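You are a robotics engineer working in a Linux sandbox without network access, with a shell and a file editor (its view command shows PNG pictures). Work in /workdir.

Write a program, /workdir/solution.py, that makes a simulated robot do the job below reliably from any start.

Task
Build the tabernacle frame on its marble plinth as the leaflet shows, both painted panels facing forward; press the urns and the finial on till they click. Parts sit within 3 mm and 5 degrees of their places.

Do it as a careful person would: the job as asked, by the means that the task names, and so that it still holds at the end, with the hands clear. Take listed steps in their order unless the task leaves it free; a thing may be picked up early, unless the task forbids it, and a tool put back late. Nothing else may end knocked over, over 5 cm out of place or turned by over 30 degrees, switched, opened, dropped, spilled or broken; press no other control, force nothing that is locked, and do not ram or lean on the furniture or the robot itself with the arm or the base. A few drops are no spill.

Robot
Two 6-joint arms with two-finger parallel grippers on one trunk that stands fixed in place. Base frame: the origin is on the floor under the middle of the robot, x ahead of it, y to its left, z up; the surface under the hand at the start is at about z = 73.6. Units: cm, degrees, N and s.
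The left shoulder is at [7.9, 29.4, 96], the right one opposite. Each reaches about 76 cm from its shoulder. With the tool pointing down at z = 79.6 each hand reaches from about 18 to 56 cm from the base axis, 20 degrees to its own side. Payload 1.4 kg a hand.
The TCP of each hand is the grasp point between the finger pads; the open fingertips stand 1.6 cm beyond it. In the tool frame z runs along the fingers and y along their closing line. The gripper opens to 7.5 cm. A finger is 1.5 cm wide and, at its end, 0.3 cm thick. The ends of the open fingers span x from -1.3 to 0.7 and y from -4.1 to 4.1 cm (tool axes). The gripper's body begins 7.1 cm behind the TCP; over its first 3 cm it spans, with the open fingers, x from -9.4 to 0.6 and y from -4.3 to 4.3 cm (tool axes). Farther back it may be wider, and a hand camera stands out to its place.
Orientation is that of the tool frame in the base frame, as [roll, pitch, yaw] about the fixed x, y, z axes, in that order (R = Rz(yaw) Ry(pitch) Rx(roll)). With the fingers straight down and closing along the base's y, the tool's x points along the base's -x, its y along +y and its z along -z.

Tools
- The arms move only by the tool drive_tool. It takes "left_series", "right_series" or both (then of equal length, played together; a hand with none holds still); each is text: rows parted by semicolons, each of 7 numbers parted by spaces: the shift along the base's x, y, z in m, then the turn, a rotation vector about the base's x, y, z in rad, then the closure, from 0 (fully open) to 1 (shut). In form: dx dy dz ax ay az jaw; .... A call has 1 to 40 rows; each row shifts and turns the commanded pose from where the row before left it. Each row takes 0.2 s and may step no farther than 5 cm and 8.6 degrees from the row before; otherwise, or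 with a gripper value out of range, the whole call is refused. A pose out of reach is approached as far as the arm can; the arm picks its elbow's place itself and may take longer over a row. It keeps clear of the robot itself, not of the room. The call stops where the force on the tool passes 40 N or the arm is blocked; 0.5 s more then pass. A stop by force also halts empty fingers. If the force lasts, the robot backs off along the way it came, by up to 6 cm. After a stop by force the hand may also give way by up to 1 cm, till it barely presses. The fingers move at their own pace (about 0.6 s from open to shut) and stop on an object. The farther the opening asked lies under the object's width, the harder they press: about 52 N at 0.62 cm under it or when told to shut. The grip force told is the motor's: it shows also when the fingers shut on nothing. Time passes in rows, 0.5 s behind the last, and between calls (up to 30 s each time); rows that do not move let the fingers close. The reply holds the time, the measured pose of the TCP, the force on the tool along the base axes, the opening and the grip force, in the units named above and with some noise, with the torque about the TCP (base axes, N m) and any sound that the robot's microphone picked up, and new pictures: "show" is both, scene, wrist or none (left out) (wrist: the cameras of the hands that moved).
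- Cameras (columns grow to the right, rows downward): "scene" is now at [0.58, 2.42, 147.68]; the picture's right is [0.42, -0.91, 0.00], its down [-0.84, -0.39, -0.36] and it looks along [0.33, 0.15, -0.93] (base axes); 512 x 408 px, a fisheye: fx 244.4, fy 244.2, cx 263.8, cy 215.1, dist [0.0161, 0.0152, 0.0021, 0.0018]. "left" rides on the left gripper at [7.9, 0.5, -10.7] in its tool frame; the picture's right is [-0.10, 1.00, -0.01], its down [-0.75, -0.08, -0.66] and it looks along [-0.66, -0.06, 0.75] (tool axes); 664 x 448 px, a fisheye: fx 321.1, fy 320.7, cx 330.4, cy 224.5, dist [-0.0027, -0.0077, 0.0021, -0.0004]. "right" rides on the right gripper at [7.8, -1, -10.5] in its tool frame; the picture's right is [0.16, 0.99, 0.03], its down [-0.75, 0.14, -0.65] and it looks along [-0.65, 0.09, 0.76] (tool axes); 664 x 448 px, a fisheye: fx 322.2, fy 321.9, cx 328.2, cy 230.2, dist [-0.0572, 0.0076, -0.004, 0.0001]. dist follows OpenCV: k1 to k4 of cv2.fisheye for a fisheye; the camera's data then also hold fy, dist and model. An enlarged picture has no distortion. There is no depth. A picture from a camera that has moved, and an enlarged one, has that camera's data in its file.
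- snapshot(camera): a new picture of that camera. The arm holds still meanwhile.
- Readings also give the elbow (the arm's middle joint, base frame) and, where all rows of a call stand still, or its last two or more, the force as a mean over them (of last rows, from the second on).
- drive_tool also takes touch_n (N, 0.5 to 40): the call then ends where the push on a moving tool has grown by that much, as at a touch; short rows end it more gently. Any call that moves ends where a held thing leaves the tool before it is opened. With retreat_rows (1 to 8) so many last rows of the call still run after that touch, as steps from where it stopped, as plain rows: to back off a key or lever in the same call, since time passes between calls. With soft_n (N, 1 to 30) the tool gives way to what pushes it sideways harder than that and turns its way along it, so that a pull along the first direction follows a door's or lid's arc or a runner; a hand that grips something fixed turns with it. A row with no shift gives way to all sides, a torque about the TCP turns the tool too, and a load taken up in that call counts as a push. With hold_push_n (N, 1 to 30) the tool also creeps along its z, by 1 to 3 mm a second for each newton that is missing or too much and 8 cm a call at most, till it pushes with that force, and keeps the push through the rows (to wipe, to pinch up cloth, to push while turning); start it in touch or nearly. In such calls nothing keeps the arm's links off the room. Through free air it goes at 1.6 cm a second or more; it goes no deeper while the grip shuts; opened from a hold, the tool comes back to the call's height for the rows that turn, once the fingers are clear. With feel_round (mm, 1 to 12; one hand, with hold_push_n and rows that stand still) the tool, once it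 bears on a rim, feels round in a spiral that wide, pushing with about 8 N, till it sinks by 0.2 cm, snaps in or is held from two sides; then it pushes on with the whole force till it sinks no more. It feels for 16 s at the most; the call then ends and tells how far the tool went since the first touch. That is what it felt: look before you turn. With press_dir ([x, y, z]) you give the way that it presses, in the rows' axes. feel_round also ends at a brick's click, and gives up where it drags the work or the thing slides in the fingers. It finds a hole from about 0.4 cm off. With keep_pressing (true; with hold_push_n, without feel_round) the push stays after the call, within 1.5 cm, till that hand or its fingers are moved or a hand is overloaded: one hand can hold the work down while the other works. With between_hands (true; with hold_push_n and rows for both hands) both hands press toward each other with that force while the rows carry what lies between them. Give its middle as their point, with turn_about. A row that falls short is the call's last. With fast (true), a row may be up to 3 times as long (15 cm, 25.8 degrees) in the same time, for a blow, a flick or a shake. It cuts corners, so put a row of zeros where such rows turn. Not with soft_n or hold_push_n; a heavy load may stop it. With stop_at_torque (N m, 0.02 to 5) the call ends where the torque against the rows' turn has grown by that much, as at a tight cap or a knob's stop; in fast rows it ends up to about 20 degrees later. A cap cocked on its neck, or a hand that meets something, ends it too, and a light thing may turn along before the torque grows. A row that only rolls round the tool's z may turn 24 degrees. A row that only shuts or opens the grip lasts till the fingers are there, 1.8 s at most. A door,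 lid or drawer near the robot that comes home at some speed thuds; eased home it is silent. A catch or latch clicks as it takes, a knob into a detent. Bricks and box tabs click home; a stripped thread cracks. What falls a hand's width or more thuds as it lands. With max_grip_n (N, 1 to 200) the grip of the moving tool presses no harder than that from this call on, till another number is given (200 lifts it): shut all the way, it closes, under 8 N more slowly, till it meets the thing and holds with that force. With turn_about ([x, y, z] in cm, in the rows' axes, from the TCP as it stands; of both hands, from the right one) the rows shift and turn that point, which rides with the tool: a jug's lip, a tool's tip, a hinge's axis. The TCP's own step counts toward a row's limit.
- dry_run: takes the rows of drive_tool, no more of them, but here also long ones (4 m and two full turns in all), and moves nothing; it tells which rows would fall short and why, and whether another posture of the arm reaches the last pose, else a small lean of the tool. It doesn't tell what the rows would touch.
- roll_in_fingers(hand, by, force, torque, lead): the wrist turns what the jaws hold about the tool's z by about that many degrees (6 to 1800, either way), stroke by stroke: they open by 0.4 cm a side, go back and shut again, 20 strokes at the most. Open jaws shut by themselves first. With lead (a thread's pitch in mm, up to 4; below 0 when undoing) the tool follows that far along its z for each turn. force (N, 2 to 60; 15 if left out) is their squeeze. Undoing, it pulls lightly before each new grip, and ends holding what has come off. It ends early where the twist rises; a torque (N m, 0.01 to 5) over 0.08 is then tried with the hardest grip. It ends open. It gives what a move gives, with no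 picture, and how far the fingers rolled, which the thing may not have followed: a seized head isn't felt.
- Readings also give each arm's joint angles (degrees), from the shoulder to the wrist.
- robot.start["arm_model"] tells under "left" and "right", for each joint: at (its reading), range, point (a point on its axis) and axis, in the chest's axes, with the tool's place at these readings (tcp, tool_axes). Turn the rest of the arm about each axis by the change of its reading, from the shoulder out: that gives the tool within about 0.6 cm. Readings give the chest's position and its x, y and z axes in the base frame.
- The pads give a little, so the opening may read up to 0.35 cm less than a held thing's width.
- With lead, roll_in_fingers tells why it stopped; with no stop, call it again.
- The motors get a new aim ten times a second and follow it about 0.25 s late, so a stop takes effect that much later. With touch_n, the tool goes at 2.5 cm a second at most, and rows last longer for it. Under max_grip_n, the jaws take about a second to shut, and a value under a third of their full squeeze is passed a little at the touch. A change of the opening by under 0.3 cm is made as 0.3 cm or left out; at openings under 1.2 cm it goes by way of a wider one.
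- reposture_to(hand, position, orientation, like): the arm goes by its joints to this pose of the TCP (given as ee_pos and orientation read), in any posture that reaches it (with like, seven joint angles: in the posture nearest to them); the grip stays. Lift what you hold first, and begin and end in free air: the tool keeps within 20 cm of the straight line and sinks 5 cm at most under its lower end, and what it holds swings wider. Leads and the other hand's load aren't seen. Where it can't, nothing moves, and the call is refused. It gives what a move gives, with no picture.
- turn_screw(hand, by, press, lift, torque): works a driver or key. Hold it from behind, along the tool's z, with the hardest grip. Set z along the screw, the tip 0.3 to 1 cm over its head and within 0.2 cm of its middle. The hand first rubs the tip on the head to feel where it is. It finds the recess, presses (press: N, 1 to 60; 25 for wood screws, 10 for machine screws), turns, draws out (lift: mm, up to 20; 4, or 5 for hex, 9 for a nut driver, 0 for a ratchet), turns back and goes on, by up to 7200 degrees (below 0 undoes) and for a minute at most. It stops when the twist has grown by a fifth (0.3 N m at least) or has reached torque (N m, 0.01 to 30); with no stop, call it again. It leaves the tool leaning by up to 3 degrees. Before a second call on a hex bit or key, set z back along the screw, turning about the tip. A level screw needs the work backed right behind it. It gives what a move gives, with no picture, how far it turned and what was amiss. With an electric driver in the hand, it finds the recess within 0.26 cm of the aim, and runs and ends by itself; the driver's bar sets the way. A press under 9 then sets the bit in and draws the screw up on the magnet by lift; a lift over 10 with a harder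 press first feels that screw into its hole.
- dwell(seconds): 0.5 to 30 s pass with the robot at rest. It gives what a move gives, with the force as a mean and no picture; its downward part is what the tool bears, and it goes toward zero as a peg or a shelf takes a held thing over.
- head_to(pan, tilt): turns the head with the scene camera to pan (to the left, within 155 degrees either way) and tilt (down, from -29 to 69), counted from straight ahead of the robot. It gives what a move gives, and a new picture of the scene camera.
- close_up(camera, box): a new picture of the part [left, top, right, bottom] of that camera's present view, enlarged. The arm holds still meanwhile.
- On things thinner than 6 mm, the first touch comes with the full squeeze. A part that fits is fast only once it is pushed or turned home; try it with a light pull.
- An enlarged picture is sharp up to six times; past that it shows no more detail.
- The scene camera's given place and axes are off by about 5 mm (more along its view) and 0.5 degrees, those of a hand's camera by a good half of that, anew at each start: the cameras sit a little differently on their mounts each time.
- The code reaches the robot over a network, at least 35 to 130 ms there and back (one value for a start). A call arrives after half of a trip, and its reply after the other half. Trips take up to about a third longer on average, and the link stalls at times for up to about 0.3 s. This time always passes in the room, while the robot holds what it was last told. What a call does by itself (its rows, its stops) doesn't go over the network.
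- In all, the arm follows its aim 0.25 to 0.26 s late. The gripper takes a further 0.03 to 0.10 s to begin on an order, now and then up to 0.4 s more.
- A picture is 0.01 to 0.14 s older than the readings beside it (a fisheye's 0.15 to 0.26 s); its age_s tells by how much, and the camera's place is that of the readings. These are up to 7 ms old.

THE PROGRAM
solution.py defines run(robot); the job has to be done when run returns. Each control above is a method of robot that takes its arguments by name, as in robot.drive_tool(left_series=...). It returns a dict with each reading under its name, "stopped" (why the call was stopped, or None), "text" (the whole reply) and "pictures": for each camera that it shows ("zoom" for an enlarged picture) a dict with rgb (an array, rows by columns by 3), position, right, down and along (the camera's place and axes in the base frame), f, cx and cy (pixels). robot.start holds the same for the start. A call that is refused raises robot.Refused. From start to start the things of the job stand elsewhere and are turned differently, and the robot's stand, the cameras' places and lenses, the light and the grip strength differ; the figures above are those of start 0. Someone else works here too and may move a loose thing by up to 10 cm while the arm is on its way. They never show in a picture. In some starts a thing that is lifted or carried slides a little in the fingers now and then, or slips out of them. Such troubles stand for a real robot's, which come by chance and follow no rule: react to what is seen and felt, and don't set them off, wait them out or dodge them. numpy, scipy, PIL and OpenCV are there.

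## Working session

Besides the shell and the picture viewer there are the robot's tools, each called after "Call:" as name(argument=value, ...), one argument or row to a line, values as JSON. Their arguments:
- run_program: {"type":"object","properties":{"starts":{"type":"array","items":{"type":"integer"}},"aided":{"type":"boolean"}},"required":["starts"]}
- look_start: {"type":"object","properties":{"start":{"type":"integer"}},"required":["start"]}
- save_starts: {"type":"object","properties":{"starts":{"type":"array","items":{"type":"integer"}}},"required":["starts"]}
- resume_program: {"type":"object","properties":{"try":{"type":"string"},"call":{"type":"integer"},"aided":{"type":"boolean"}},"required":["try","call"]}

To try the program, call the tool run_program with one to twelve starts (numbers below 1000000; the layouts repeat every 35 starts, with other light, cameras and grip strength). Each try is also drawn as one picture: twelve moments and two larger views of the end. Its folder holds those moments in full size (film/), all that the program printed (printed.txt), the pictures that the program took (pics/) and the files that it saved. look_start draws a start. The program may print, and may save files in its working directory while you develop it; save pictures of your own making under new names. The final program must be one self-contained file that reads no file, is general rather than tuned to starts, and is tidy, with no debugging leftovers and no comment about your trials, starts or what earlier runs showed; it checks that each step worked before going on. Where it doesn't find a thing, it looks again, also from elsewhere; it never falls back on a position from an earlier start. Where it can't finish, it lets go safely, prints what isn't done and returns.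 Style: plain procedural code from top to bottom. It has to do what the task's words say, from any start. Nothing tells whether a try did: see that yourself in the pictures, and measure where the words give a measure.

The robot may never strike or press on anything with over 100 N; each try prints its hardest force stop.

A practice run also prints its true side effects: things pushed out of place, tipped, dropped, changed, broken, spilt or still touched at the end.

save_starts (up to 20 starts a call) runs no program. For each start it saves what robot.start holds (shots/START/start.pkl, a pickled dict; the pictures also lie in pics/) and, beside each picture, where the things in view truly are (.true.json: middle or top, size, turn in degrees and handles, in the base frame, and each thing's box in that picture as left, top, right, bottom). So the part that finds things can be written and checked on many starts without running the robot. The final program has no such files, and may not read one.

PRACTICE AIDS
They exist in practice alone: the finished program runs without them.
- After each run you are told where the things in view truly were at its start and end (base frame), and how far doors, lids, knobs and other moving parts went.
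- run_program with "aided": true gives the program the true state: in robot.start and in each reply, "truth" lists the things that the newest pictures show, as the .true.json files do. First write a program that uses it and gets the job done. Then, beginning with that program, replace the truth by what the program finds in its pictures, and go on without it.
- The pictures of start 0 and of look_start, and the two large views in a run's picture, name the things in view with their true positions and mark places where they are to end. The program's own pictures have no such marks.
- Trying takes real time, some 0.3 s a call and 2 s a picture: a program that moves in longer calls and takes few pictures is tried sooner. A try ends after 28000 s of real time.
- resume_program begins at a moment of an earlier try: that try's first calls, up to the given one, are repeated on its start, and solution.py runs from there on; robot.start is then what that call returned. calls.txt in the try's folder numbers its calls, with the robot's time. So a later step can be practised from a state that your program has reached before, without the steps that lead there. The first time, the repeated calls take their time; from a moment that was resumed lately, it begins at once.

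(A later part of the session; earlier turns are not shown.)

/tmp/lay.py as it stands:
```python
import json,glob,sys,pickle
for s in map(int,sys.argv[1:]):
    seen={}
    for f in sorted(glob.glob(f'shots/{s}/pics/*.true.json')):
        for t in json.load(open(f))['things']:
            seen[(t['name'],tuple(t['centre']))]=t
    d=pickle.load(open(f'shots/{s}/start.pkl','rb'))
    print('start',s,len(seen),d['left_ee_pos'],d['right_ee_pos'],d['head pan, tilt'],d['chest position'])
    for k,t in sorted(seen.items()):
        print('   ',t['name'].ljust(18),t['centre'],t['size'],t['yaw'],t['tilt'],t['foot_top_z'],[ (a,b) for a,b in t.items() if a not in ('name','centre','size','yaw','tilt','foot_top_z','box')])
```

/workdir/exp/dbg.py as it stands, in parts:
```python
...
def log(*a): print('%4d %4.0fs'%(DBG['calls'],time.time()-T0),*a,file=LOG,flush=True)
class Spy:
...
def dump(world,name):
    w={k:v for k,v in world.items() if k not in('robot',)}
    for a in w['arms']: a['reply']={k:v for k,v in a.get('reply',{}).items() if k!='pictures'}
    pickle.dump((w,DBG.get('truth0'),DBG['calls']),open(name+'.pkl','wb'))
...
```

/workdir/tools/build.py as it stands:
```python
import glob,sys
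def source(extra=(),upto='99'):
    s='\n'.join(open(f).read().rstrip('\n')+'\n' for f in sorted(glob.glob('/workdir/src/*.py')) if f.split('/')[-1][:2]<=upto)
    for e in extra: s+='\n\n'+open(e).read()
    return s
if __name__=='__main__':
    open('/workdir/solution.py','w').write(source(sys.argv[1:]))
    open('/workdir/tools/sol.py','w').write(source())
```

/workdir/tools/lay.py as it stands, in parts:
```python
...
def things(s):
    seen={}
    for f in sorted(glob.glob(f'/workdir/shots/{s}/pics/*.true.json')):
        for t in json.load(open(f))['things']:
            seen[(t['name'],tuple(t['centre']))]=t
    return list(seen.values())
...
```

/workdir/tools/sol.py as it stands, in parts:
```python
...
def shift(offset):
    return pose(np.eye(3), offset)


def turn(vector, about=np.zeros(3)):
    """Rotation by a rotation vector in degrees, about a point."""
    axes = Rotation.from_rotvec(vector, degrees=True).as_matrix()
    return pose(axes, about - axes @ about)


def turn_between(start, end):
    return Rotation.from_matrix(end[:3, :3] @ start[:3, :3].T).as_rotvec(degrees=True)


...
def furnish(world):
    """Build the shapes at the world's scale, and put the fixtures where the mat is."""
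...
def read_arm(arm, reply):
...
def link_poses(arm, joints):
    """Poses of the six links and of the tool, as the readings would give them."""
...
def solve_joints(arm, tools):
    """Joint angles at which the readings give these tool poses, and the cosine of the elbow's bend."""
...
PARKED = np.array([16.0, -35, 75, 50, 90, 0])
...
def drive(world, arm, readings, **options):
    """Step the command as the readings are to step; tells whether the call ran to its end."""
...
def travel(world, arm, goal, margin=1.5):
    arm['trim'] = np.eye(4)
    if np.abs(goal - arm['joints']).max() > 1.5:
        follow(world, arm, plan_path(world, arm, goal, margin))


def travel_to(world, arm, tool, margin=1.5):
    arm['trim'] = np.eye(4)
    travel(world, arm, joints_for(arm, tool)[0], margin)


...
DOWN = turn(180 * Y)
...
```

View /workdir/start0/pics/000_scene.png

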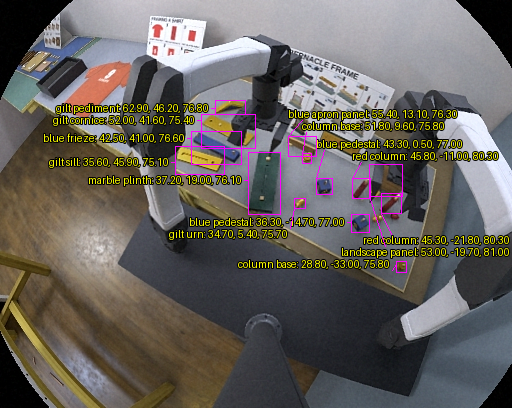

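```bash
cd /workdir && cat tools/lay.py | head -30; python - <<'E'
import sys; sys.path.insert(0,'tools')
import lay
for s in range(35):
    T=lay.things(s)
    print(s,[(t['name'].split()[-1][:4] if 'apron' not in t['name'] else 'apr',[round(c) for c in t['centre'][:2]],round(t['yaw'])) for t in T if any(k in t['name'] for k in('plinth','apron','pediment','landsc'))])
print(T[0])
E
```

```text
import json,glob,sys,pickle,numpy as np,cv2
def things(s):
    seen={}
    for f in sorted(glob.glob(f'/workdir/shots/{s}/pics/*.true.json')):
        for t in json.load(open(f))['things']:
            seen[(t['name'],tuple(t['centre']))]=t
    return list(seen.values())
if __name__=='__main__':
    tiles=[]
    col={'marble plinth':(40,90,40),'blue pedestal':(200,60,30),'column base':(0,170,220),'red column':(30,30,200),'column capital':(0,220,255),'blue apron panel':(200,120,0),'gilt sill':(0,200,200),'landscape panel':(40,80,140),'blue frieze':(255,0,0),'gilt cornice':(0,160,160),'gilt pediment':(0,120,200),'gilt urn':(200,0,200)}
    for s in range(35):
        im=np.full((240,360,3),235,np.uint8)
        P=lambda x,y:(int(200-3*y),int(250-3*x))
        for g in range(20,81,20): cv2.line(im,P(g,-60),P(g,70),(200,200,200))
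        for g in range(-40,61,20): cv2.line(im,P(0,g),P(90,g),(200,200,200) if g else (150,150,150))
        for t in things(s):
            a=np.radians(t['yaw']);R=np.array([[np.cos(a),-np.sin(a)],[np.sin(a),np.cos(a)]])
            c=np.array([[1,1],[1,-1],[-1,-1],[-1,1]])*np.array(t['size'][:2])/2@R.T+t['centre'][:2]
            cv2.fillPoly(im,[np.array([P(*p) for p in c])],col.get(t['name'],(0,0,0)))
        cv2.putText(im,str(s),(3,15),0,.5,(0,0,0))
        cv2.rectangle(im,(0,0),(359,239),(0,0,0))
        tiles.append(im)
    cv2.imwrite('/workdir/v/lay.png',np.vstack([np.hstack(tiles[i*5:i*5+5]) for i in range(7)]))
    for s in range(40):
        T=things(s)
        p=[t for t in T if t['name']=='marble plinth'][0]
        print(s,p['centre'],p['size'],p['yaw'],p['foot_top_z'],[(t['name'][-6:],t['tilt']) for t in T if t['tilt'] or 'urn' in t['name'] or 'fin' in t['name']],[(t['name'],t['foot_top_z'][0]) for t in T if abs(t['foot_top_z'][0]-p['foot_top_z'][0])>.25])
0 [('plin', [37, 19], 17), ('apr', [55, 13], 85), ('pane', [53, -20], 85), ('pedi', [63, 46], 127)]
1 [('plin', [38, 20], -75), ('apr', [50, 20], 99), ('pane', [53, -12], -20), ('pedi', [50, 52], 69)]
2 [('plin', [37, 8], -148), ('apr', [54, 6], 91), ('pane', [56, -22], -135), ('pedi', [60, 42], -61)]
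3 [('plin', [49, -3], 67), ('apr', [61, 1], 93), ('pane', [63, -30], 136), ('pedi', [64, 27], 67)]
4 [('plin', [40, 11], 76), ('apr', [52, 11], 90), ('pane', [52, -21], 135), ('pedi', [60, 43], -62)]
5 [('plin', [39, 22], 148), ('apr', [53, 16], 91), ('pane', [56, -15], -17), ('pedi', [56, 51], 107)]
6 [('plin', [45, 10], 132), ('apr', [62, 14], 91), ('pane', [65, -15], 27), ('pedi', [64, 53], -93)]
7 [('plin', [50, 0], -106), ('apr', [57, -2], 88), ('pane', [58, -32], -138), ('pedi', [66, 26], 167)]
8 [('plin', [48, 6], -79), ('apr', [61, 5], 95), ('pane', [64, -26], 151), ('pedi', [66, 36], 146)]
9 [('plin', [44, 8], -168), ('apr', [63, 12], 93), ('pane', [66, -20], -37), ('pedi', [68, 42], -139)]
10 [('plin', [47, 20], -103), ('apr', [57, 17], 87), ('pane', [57, -16], 152), ('pedi', [64, 51], 23)]
11 [('plin', [38, 30], -167), ('apr', [52, 26], 96), ('pane', [56, -6], 96), ('pedi', [54, 55], -107)]
12 [('plin', [43, -8], -103), ('apr', [55, -10], 83), ('pane', [52, -42], 4), ('pedi', [35, 24], -121)]
13 [('plin', [43, 9], 2), ('apr', [61, 8], 94), ('pane', [65, -22], 1), ('pedi', [62, 40], 49)]
14 [('plin', [42, 20], -50), ('apr', [55, 26], 92), ('pane', [58, -6], 147), ('pedi', [57, 58], 120)]
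15 [('plin', [43, 15], -31), ('apr', [63, 10], 90), ('pane', [63, -23], 156), ('pedi', [71, 38], -151)]
16 [('plin', [39, 4], 83), ('apr', [52, 10], 124), ('pane', [55, -22], 145), ('pedi', [49, 38], -91)]
17 [('plin', [46, -1], -64), ('apr', [58, 2], 72), ('pane', [59, -30], 47), ('pedi', [49, 40], -85)]
18 [('plin', [40, 6], -84), ('apr', [51, 6], 85), ('pane', [47, -26], -146), ('pedi', [56, 38], -73)]
19 [('plin', [29, 4], -87), ('apr', [50, 2], 87), ('pane', [49, -28], 154), ('pedi', [55, 35], -97)]
20 [('plin', [45, 15], -2), ('apr', [62, 10], 87), ('pane', [62, -20], -144), ('pedi', [71, 37], -6)]
21 [('plin', [39, 4], -107), ('apr', [56, 4], 93), ('pane', [57, -29], -180), ('pedi', [55, 41], -117)]
22 [('plin', [39, 11], -84), ('apr', [51, 13], 98), ('pane', [55, -21], 57), ('pedi', [47, 12], 98)]
23 [('plin', [54, 8], -89), ('apr', [66, 9], 95), ('pane', [69, -22], -49), ('pedi', [43, 13], 153)]
24 [('plin', [46, 15], 91), ('apr', [54, 13], 96), ('pane', [60, -18], 7), ('pedi', [53, 42], -69)]
25 [('plin', [49, 8], -113), ('apr', [58, 6], 83), ('pane', [54, -27], -24), ('pedi', [66, 35], -68)]
26 [('plin', [46, 19], -83), ('apr', [58, 19], 85), ('pane', [56, -12], 85), ('pedi', [62, 48], -110)]
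27 [('plin', [47, 14], -71), ('apr', [59, 15], 93), ('pane', [61, -16], -86), ('pedi', [62, 49], 92)]
28 [('plin', [44, 17], -108), ('apr', [54, 14], 90), ('pane', [56, -15], -146), ('pedi', [58, 48], -96)]
29 [('plin', [38, 16], -162), ('apr', [54, 13], 89), ('pane', [54, -17], -22), ('pedi', [54, 42], 81)]
30 [('plin', [44, 1], 96), ('apr', [58, 4], 82), ('pane', [58, -28], 127), ('pedi', [67, 37], 73)]
31 [('plin', [47, 4], -103), ('apr', [59, 4], 87), ('pane', [58, -28], 87), ('pedi', [68, 30], 20)]
32 [('plin', [47, -5], -87), ('apr', [54, -2], 74), ('pane', [53, -37], 156), ('pedi', [61, 27], -90)]
33 [('plin', [53, 8], -93), ('apr', [59, 10], 89), ('pane', [60, -23], -172), ('pedi', [68, 41], 107)]
34 [('plin', [37, 16], 110), ('apr', [45, 16], 103), ('pane', [51, -14], -21), ('pedi', [50, 46], 61)]
{'name': 'marble plinth', 'centre': [37.2, 15.5, 75.4], 'size': [20.9, 7.1, 3.0], 'yaw': 110.0, 'tilt': 0, 'foot_top_z': [73.9, 76.9], 'box': [186, 160, 259, 196]}
```

View /workdir/v/lay.png

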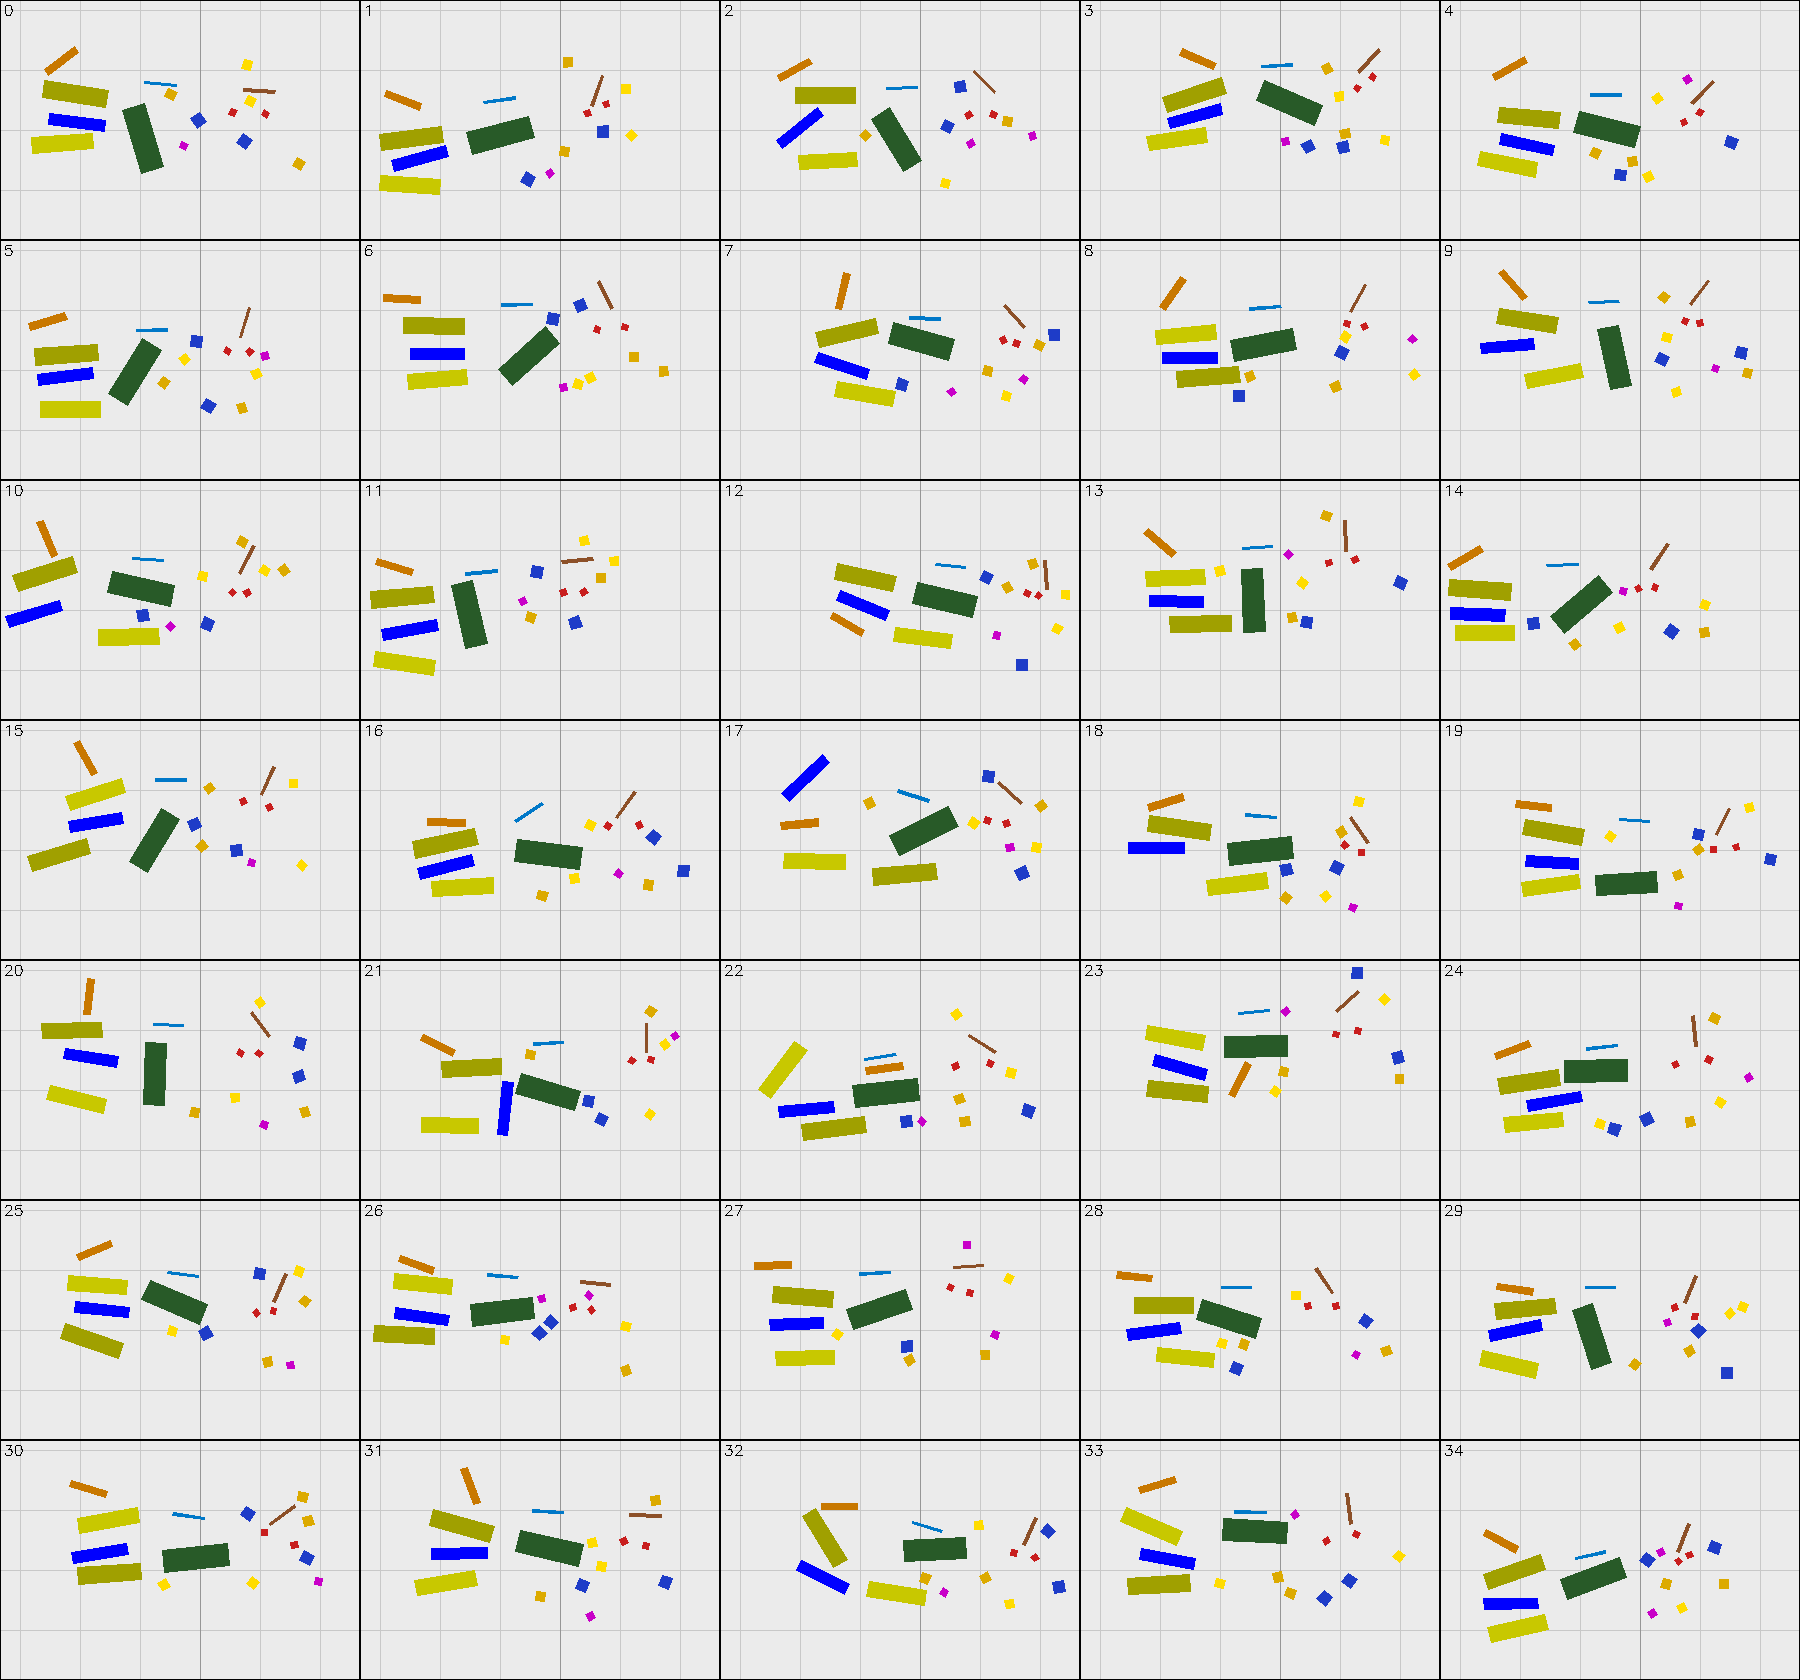

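```bash
cd /workdir && cat >> exp/dbg.py <<'E'
def restore(robot,path):
    w,DBG['truth0'],DBG['calls']=pickle.load(open('/workdir/runs/'+path+'.pkl','rb'))
    w['robot']=Spy(robot);furnish(w);DBG['world']=w;DBG['tiles']=1
    for a in w['arms']: read_arm(a,robot.start)
    return w
E
cat > exp/e2.py <<'E'
def run(robot):
    w=restore(robot,'011_start1/world');rec=[]
    for a in w['arms']:
        tool=shift([42,a['foot'][1]*.5,92])@turn(-a['foot'][1]*.8*Z)@turn(-25*Y)@DOWN
        travel_to(w,a,tool)
        def step(dq,tag,n=2):
            qc=solve_joints(a,a['command'])[0];c=link_poses(a,qc+dq)[-1]
            r=shift(c[:3,3]-a['command'][:3,3])@turn(turn_between(a['command'],c),a['read'][:3,3])@a['read']
            drive(w,a,[r]*n)
            rec.append((a['name'],tag,a['reply']['t'],solve_joints(a,a['command'])[0],a['joints'],np.array(a['reply'][a['name']+'_joint angles']),a['read'],a['force'],a['command']))
        for k in range(4): step(np.zeros(6),'rest')
        for d,n in((1,10),(-1,16),(1,16)):
            for k in range(n): step(d*np.array([.05,.05,.05,.15,.15,.15]),'ramp')
        for k in range(3): step(np.zeros(6),'rest')
        for d in(2,-2,1,-1,.5,-.5,4,-4): step(d*np.array([.5,-.5,.5,1,1,1]),'big');step(np.zeros(6),'rest')
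        travel(w,a,PARKED)
    log(a['reply']['text'])
    pickle.dump(rec,open('rec.pkl','wb'))
E
python tools/build.py exp/dbg.py exp/e2.py
```

```text
(no output)
```

Call:
resume_program(
  try="011_start1",
  call=39,
)

```text
start 1: the program ran to its end; ended at 288 s after 134 calls; force stops 0; side effects: none; picture: runs/012_start1/film.png
truly, at the start (base frame, cm): marble plinth middle [38.3, 19.8, 76.8], turned -75.0 degrees; blue pedestal middle [23.5, 10.6, 77.6], turned 59.0 degrees; column base middle [62.6, -2.7, 76.4], turned 4.0 degrees; red column middle [45.6, -9.1, 80.9], turned -72.0 degrees; column capital middle [53.7, -22.0, 76.0], turned 179.0 degrees; blue pedestal middle [39.4, -14.3, 77.6], turned 93.0 degrees; column base middle [32.9, -1.5, 76.4], turned -5.0 degrees; red column middle [48.6, -15.4, 80.9], turned -74.0 degrees; column capital middle [38.2, -23.8, 76.0], turned 138.0 degrees; blue apron panel middle [49.9, 20.1, 76.9], turned 99.0 degrees; gilt sill middle [21.6, 50.0, 75.8], turned 86.0 degrees; landscape panel middle [53.0, -12.4, 81.6], turned -20.0 degrees; blue frieze middle [30.5, 46.7, 77.2], turned 105.0 degrees; gilt cornice middle [37.2, 49.5, 76.1], turned 97.0 degrees; gilt pediment middle [49.9, 52.3, 77.4], turned 69.0 degrees; gilt urn middle [25.6, 3.3, 76.4], turned -54.0 degrees
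truly, at the end (base frame, cm): marble plinth middle [38.3, 19.8, 76.8], turned -75.0 degrees; blue pedestal middle [23.5, 10.6, 77.6], turned 59.0 degrees; column base middle [62.6, -2.7, 76.4], turned 4.0 degrees; red column middle [45.6, -9.1, 80.9], turned -72.0 degrees; column capital middle [53.7, -22.0, 76.0], turned 179.0 degrees; blue pedestal middle [39.4, -14.3, 77.6], turned 93.0 degrees; column base middle [32.9, -1.5, 76.4], turned -5.0 degrees; red column middle [48.6, -15.4, 80.9], turned -74.0 degrees; column capital middle [38.2, -23.8, 76.0], turned 138.0 degrees; blue apron panel middle [49.9, 20.1, 76.9], turned 99.0 degrees; gilt sill middle [21.6, 50.0, 75.8], turned 86.0 degrees; landscape panel middle [53.0, -12.4, 81.6], turned -20.0 degrees; blue frieze middle [30.5, 46.7, 77.2], turned 105.0 degrees; gilt cornice middle [37.2, 49.5, 76.1], turned 97.0 degrees; gilt pediment middle [49.9, 52.3, 77.4], turned 69.0 degrees; gilt urn middle [25.6, 3.3, 76.4], turned -54.0 degrees
```

```bash
cd /workdir && cat runs/012_start1/log.txt; python - <<'E'
import pickle,numpy as np
np.set_printoptions(precision=2,suppress=True,linewidth=200,sign=' ',floatmode='fixed')
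R=pickle.load(open('runs/012_start1/rec.pkl','rb'))
r0=R[0]
for r in R:
    if r[0]!='left': break
    print(r[1][:3],(r[3]-r0[3])[[0,3]],r[4]-r0[4],r[3]-r[4],r[7].round().astype(int))
print(r0[4],R[-1][4],R[2][2]-R[1][2])
E
```

```text
 173  117s t: 288.4
left_ee_pos: [27.62, 23.83, 135.77]
left_orientation: [70.3, 89.8, 54.0]
left_wrist_force: [0.5, 2.2, -0.1]
left_ft_torque: [0.03, -0.05, -0.06]
left_grip_width: 7.5
left_grip_force: 0.0
left_joint angles: [15.2, -34.8, 0.0, 75.7, 49.0, 88.9, -0.2]
left_elbow: [-6.61, 33.39, 117.71]
right_ee_pos: [27.42, -24.05, 135.77]
right_orientation: [-24.3, 89.7, -7.9]
right_wrist_force: [0.5, -1.5, -3.9]
right_ft_torque: [0.08, -0.11, 0.09]
right_grip_width: 7.5
right_grip_force: 0.1
right_joint angles: [13.2, -35.2, 0.0, 75.9, 49.1, 86.8, -0.1]
right_elbow: [-6.9, -32.99, 117.6]
right joints allow a turn about the tool's z of: [110.0, -110.0]
chest position: [-0.01, 0.02, 96.0]
chest axes: [[1.0, 0.0, 0.0], [0.0, 1.0, 0.0], [0.0, 0.0, 1.0]]
head pan, tilt: [4.9, 61.9]
res [ 0.00  0.00] [ 0.00  0.00  0.00  0.00  0.00  0.00] [ 0.15  0.23  0.29 -0.01 -0.03 -0.15] [ 0  0  1]
res [ 0.00 -0.00] [ 0.00  0.00  0.00  0.00  0.00  0.00] [ 0.15  0.23  0.29 -0.01 -0.03 -0.15] [ 0  0  1]
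res [ 0.00 -0.00] [ 0.00  0.00  0.00  0.00  0.00  0.00] [ 0.15  0.23  0.29 -0.01 -0.03 -0.15] [ 0  0  1]
res [ 0.00 -0.00] [ 0.00  0.00  0.00  0.00  0.00  0.00] [ 0.15  0.23  0.29 -0.01 -0.03 -0.15] [ 0  0  1]
ram [ 0.05  0.15] [ 0.14  0.30 -0.02  0.12  0.09 -0.06] [ 0.05 -0.01  0.35  0.03  0.03  0.06] [ 0  0  0]
ram [ 0.10  0.30] [ 0.37  0.28  0.07  0.23  0.36  0.05] [-0.12  0.06  0.31  0.06 -0.08  0.10] [ 0  1  1]
ram [ 0.15  0.45] [ 0.26  0.29  0.64  0.15  0.26  0.22] [ 0.03  0.09 -0.20  0.30  0.16  0.08] [ 1 -1  0]
ram [ 0.20  0.60] [ 0.29  0.37  0.56  0.64  0.39  0.23] [ 0.06  0.06 -0.07 -0.05  0.18  0.22] [-1  1  0]
ram [ 0.25  0.75] [ 0.27  0.38  0.54  0.65  0.38  0.21] [ 0.13  0.10 -0.00  0.10  0.34  0.39] [ 1  0  1]
ram [ 0.30  0.90] [ 0.29  0.36  0.67  0.83  0.53  0.50] [ 0.15  0.18 -0.08  0.07  0.35  0.25] [ 0  1  1]
ram [ 0.35  1.05] [ 0.26  0.41  0.63  0.92  0.52  0.47] [ 0.24  0.18  0.01  0.13  0.51  0.43] [ 2  0  1]
ram [ 0.40  1.20] [ 0.29  0.41  0.67  1.04  0.80  0.87] [ 0.25  0.22  0.02  0.15  0.38  0.18] [ 0  0  0]
ram [ 0.45  1.35] [ 0.31  0.46  0.61  1.15  0.80  0.88] [ 0.29  0.22  0.13  0.19  0.52  0.32] [ 1  0  1]
ram [ 0.50  1.50] [ 0.32  0.49  0.69  1.42  1.24  1.17] [ 0.32  0.24  0.10  0.08  0.23  0.18] [ 1 -2  1]
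ram [ 0.45  1.35] [ 0.60  0.51  0.76  1.52  1.41  1.33] [-0.01  0.17 -0.02 -0.17 -0.09 -0.13] [-2  1 -1]
ram [ 0.40  1.20] [ 0.58  0.53  0.74  1.52  1.41  1.31] [-0.04  0.11 -0.06 -0.32 -0.23 -0.26] [-2  0  0]
ram [ 0.35  1.05] [ 0.39  0.50  0.61  1.50  0.85  0.95] [ 0.11  0.08  0.02 -0.46  0.17 -0.05] [-2  1  0]
ram [ 0.30  0.90] [ 0.47  0.54  0.53  1.44  0.94  0.93] [-0.03 -0.01  0.05 -0.55 -0.07 -0.18] [ 0  0  0]
ram [ 0.25  0.75] [ 0.36  0.52  0.58  1.05  0.62  0.47] [ 0.04 -0.04 -0.04 -0.31  0.10  0.13] [ 0  0  0]
ram [ 0.20  0.60] [ 0.34  0.53  0.56  1.06  0.62  0.45] [ 0.01 -0.10 -0.08 -0.46 -0.04  0.00] [-1  0  0]
ram [ 0.15  0.45] [ 0.33  0.49  0.60  0.76  0.54  0.54] [-0.03 -0.10 -0.16 -0.32 -0.12 -0.24] [-1  0  0]
ram [ 0.10  0.30] [ 0.32  0.51  0.59  0.58  0.27  0.17] [-0.08 -0.18 -0.20 -0.28  0.00 -0.02] [-1 -1  0]
ram [ 0.05  0.15] [ 0.33  0.55  0.15  0.49  0.15  0.18] [-0.13 -0.26  0.18 -0.34 -0.03 -0.18] [ 0 -1  0]
ram [ 0.00 -0.00] [ 0.34  0.54  0.18  0.26  0.15  0.20] [-0.20 -0.31  0.11 -0.26 -0.18 -0.35] [-1  0  0]
ram [-0.05 -0.15] [ 0.32  0.57  0.12  0.33 -0.13 -0.19] [-0.22 -0.39  0.12 -0.48 -0.05 -0.11] [ 0  0 -1]
ram [-0.10 -0.30] [ 0.31  0.50 -0.18  0.30 -0.15 -0.19] [-0.26 -0.36  0.37 -0.60 -0.17 -0.26] [-2 -1 -1]
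ram [-0.15 -0.45] [ 0.17  0.61 -0.34  0.16 -0.28 -0.22] [-0.17 -0.53  0.48 -0.61 -0.20 -0.38] [ 1  0  1]
ram [-0.20 -0.60] [ 0.11  0.53 -0.23 -0.14 -0.55 -0.54] [-0.17 -0.49  0.31 -0.46 -0.08 -0.21] [-3  0 -2]
ram [-0.25 -0.75] [ 0.03  0.49 -0.18 -0.22 -0.81 -0.88] [-0.14 -0.50  0.21 -0.54  0.04 -0.02] [ 0 -1 -1]
ram [-0.30 -0.90] [ 0.09  0.23 -0.01 -0.82 -0.78 -0.89] [-0.25 -0.29 -0.00 -0.08 -0.15 -0.16] [ 0  0  0]
ram [-0.25 -0.75] [ 0.02  0.27 -0.10 -0.68 -0.80 -0.96] [-0.13 -0.29  0.13 -0.08  0.02  0.06] [ 0 -1  0]
ram [-0.20 -0.60] [ 0.02  0.27 -0.10 -0.68 -0.80 -0.96] [-0.08 -0.24  0.18  0.07  0.17  0.21] [ 2 -1  1]
ram [-0.15 -0.45] [ 0.04  0.24  0.05 -0.32 -0.69 -0.60] [-0.04 -0.16  0.09 -0.13  0.21 -0.00] [ 0  0  0]
ram [-0.10 -0.30] [ 0.30  0.22  0.18 -0.48 -0.08 -0.36] [-0.26 -0.09  0.01  0.18 -0.25 -0.09] [-2  1  0]
ram [-0.05 -0.15] [ 0.14  0.23  0.19 -0.39 -0.20 -0.42] [-0.05 -0.05  0.04  0.24  0.02  0.12] [ 0  0  0]
ram [ 0.00 -0.00] [ 0.23  0.24  0.23  0.05 -0.08 -0.44] [-0.08 -0.01  0.05 -0.06  0.05  0.29] [-1  0  0]
ram [ 0.05  0.15] [ 0.28  0.30  0.17  0.24  0.03 -0.03] [-0.09 -0.01  0.17 -0.09  0.10  0.03] [-2  0  0]
ram [ 0.10  0.30] [ 0.25  0.29  0.21  0.21  0.01 -0.06] [-0.01  0.05  0.18  0.08  0.26  0.21] [ 1 -1  1]
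ram [ 0.15  0.45] [ 0.23  0.19  0.33  0.36  0.24  0.19] [ 0.06  0.20  0.11  0.08  0.18  0.11] [ 1  0  1]
ram [ 0.20  0.60] [ 0.27  0.26  0.40  0.42  0.26  0.23] [ 0.07  0.18  0.09  0.18  0.31  0.22] [ 0  0  1]
ram [ 0.25  0.75] [ 0.37  0.20  0.49  0.66  0.60  0.49] [ 0.02  0.28  0.04  0.09  0.12  0.11] [ 1  1  0]
ram [ 0.30  0.90] [ 0.38  0.25  0.67  0.74  0.62  0.50] [ 0.06  0.29 -0.08  0.16  0.26  0.25] [ 4  0  1]
ram [ 0.35  1.05] [ 0.42  0.42  0.66  0.95  0.86  0.80] [ 0.08  0.16 -0.02  0.10  0.16  0.10] [-1  1  0]
ram [ 0.40  1.20] [ 0.43  0.58  0.63  1.22  0.92  0.89] [ 0.12  0.06  0.06 -0.02  0.25  0.16] [-1  1  0]
ram [ 0.45  1.35] [ 0.44  0.72  0.59  1.49  1.11  1.08] [ 0.16 -0.04  0.14 -0.15  0.21  0.12] [-3  1 -1]
ram [ 0.50  1.50] [ 0.56  0.58  0.91  1.30  1.20  1.29] [ 0.09  0.15 -0.13  0.19  0.27  0.06] [ 1  0  2]
res [ 0.50  1.50] [ 0.55  0.57  0.92  1.30  1.19  1.28] [ 0.10  0.16 -0.14  0.20  0.28  0.07] [ 2  0  1]
res [ 0.50  1.50] [ 0.55  0.57  0.92  1.30  1.19  1.28] [ 0.10  0.16 -0.14  0.20  0.28  0.07] [ 1  0  1]
res [ 0.50  1.50] [ 0.55  0.57  0.92  1.30  1.19  1.28] [ 0.10  0.16 -0.14  0.20  0.28  0.07] [ 1  0  1]
big [ 1.50  3.50] [ 1.73  0.01  1.81  3.19  3.38  3.49] [-0.09 -0.28 -0.02  0.31  0.09 -0.14] [-4  2 -1]
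res [ 1.50  3.50] [ 1.72 -0.00  1.80  3.21  3.38  3.48] [-0.07 -0.26 -0.02  0.29  0.10 -0.13] [ 1  0  0]
big [ 0.50  1.50] [ 0.83  0.47  0.89  1.92  1.74  1.35] [-0.18  0.26 -0.10 -0.42 -0.26  0.00] [-1  0  0]
res [ 0.50  1.50] [ 0.83  0.47  0.89  1.92  1.74  1.35] [-0.18  0.26 -0.10 -0.42 -0.26  0.00] [-2  0  0]
big [ 1.00  2.50] [ 1.06  0.48  1.29  2.27  2.23  2.31] [ 0.08 -0.24 -0.01  0.23  0.24  0.04] [ 3  0 -1]
res [ 1.00  2.50] [ 1.06  0.48  1.29  2.27  2.23  2.31] [ 0.08 -0.24 -0.01  0.23  0.24  0.04] [ 2  0  1]
big [ 0.50  1.50] [ 0.87  0.69  0.79  1.99  1.77  1.66] [-0.22  0.04  0.00 -0.50 -0.29 -0.31] [ 0 -1 -1]
res [ 0.50  1.50] [ 0.84  0.71  0.80  1.95  1.76  1.64] [-0.20  0.02 -0.02 -0.46 -0.29 -0.29] [-2  0 -1]
big [ 0.75  2.00] [ 0.95  0.70  0.84  2.02  1.86  1.65] [-0.05 -0.22  0.20 -0.03  0.11  0.20] [ 2 -1  0]
res [ 0.75  2.00] [ 0.95  0.71  0.86  2.00  1.86  1.65] [-0.05 -0.23  0.18 -0.01  0.11  0.20] [ 2 -1  0]
big [ 0.50  1.50] [ 0.88  0.71  0.84  1.62  1.73  1.59] [-0.24  0.02 -0.06 -0.12 -0.26 -0.24] [ 1  1  1]
res [ 0.50  1.50] [ 0.88  0.71  0.84  1.62  1.73  1.59] [-0.24  0.02 -0.06 -0.12 -0.26 -0.24] [ 1  0  0]
big [ 2.50  5.50] [ 2.61 -1.06  2.97  5.03  5.02  5.18] [ 0.04 -0.20 -0.18  0.46  0.45  0.17] [ 2  0 -1]
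res [ 2.50  5.50] [ 2.61 -1.06  2.97  5.03  5.02  5.18] [ 0.04 -0.20 -0.18  0.46  0.45  0.17] [ 2  0  0]
big [ 0.50  1.50] [ 0.90  0.22  1.52  1.42  1.65  1.88] [-0.26  0.51 -0.73  0.08 -0.18 -0.53] [-2  1 -1]
res [ 0.50  1.50] [ 0.89  0.22  1.54  1.40  1.65  1.87] [-0.24  0.51 -0.75  0.10 -0.17 -0.52] [-2  0 -1]
[ 20.31  14.30 102.48  37.80  85.61  -2.71] [ 22.59  16.55 101.36  40.41  89.21  -2.98] 1.0
```

```bash
cd /workdir && python - <<'E'
import pickle,numpy as np,cv2
R=pickle.load(open('runs/012_start1/rec.pkl','rb'))
ims=[]
for nm in('left','right'):
    Q=[r for r in R if r[0]==nm][:50]
    rows=[]
    for j in range(9):
        if j<6: c=np.array([r[3][j] for r in Q]);m=np.array([r[4][j] for r in Q]);m2=np.array([r[5][[0,1,3,4,5,6][j]] for r in Q])
        else: c=np.array([r[8][j-6,3] for r in Q]);m=np.array([r[6][j-6,3] for r in Q]);m2=m
        im=np.full((110,520,3),255,np.uint8);lo=min(c.min(),m.min());sp=max(c.max(),m.max())-lo
        for v,col in((c,(0,0,0)),(m2,(0,200,0)),(m,(0,0,255))):
            cv2.polylines(im,[np.c_[np.arange(len(v))*10+10,105-(v-lo)/sp*100].astype(np.int32)],False,col,1,cv2.LINE_AA)
        cv2.putText(im,'%s %s span %.2f'%(nm,'J%d'%(j+1) if j<6 else 'xyz'[j-6],sp),(3,12),0,.4,(255,0,0));rows.append(im)
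    ims.append(np.vstack(rows))
cv2.imwrite('v/a.png',np.hstack(ims))
E
```

```text
(no output)
```

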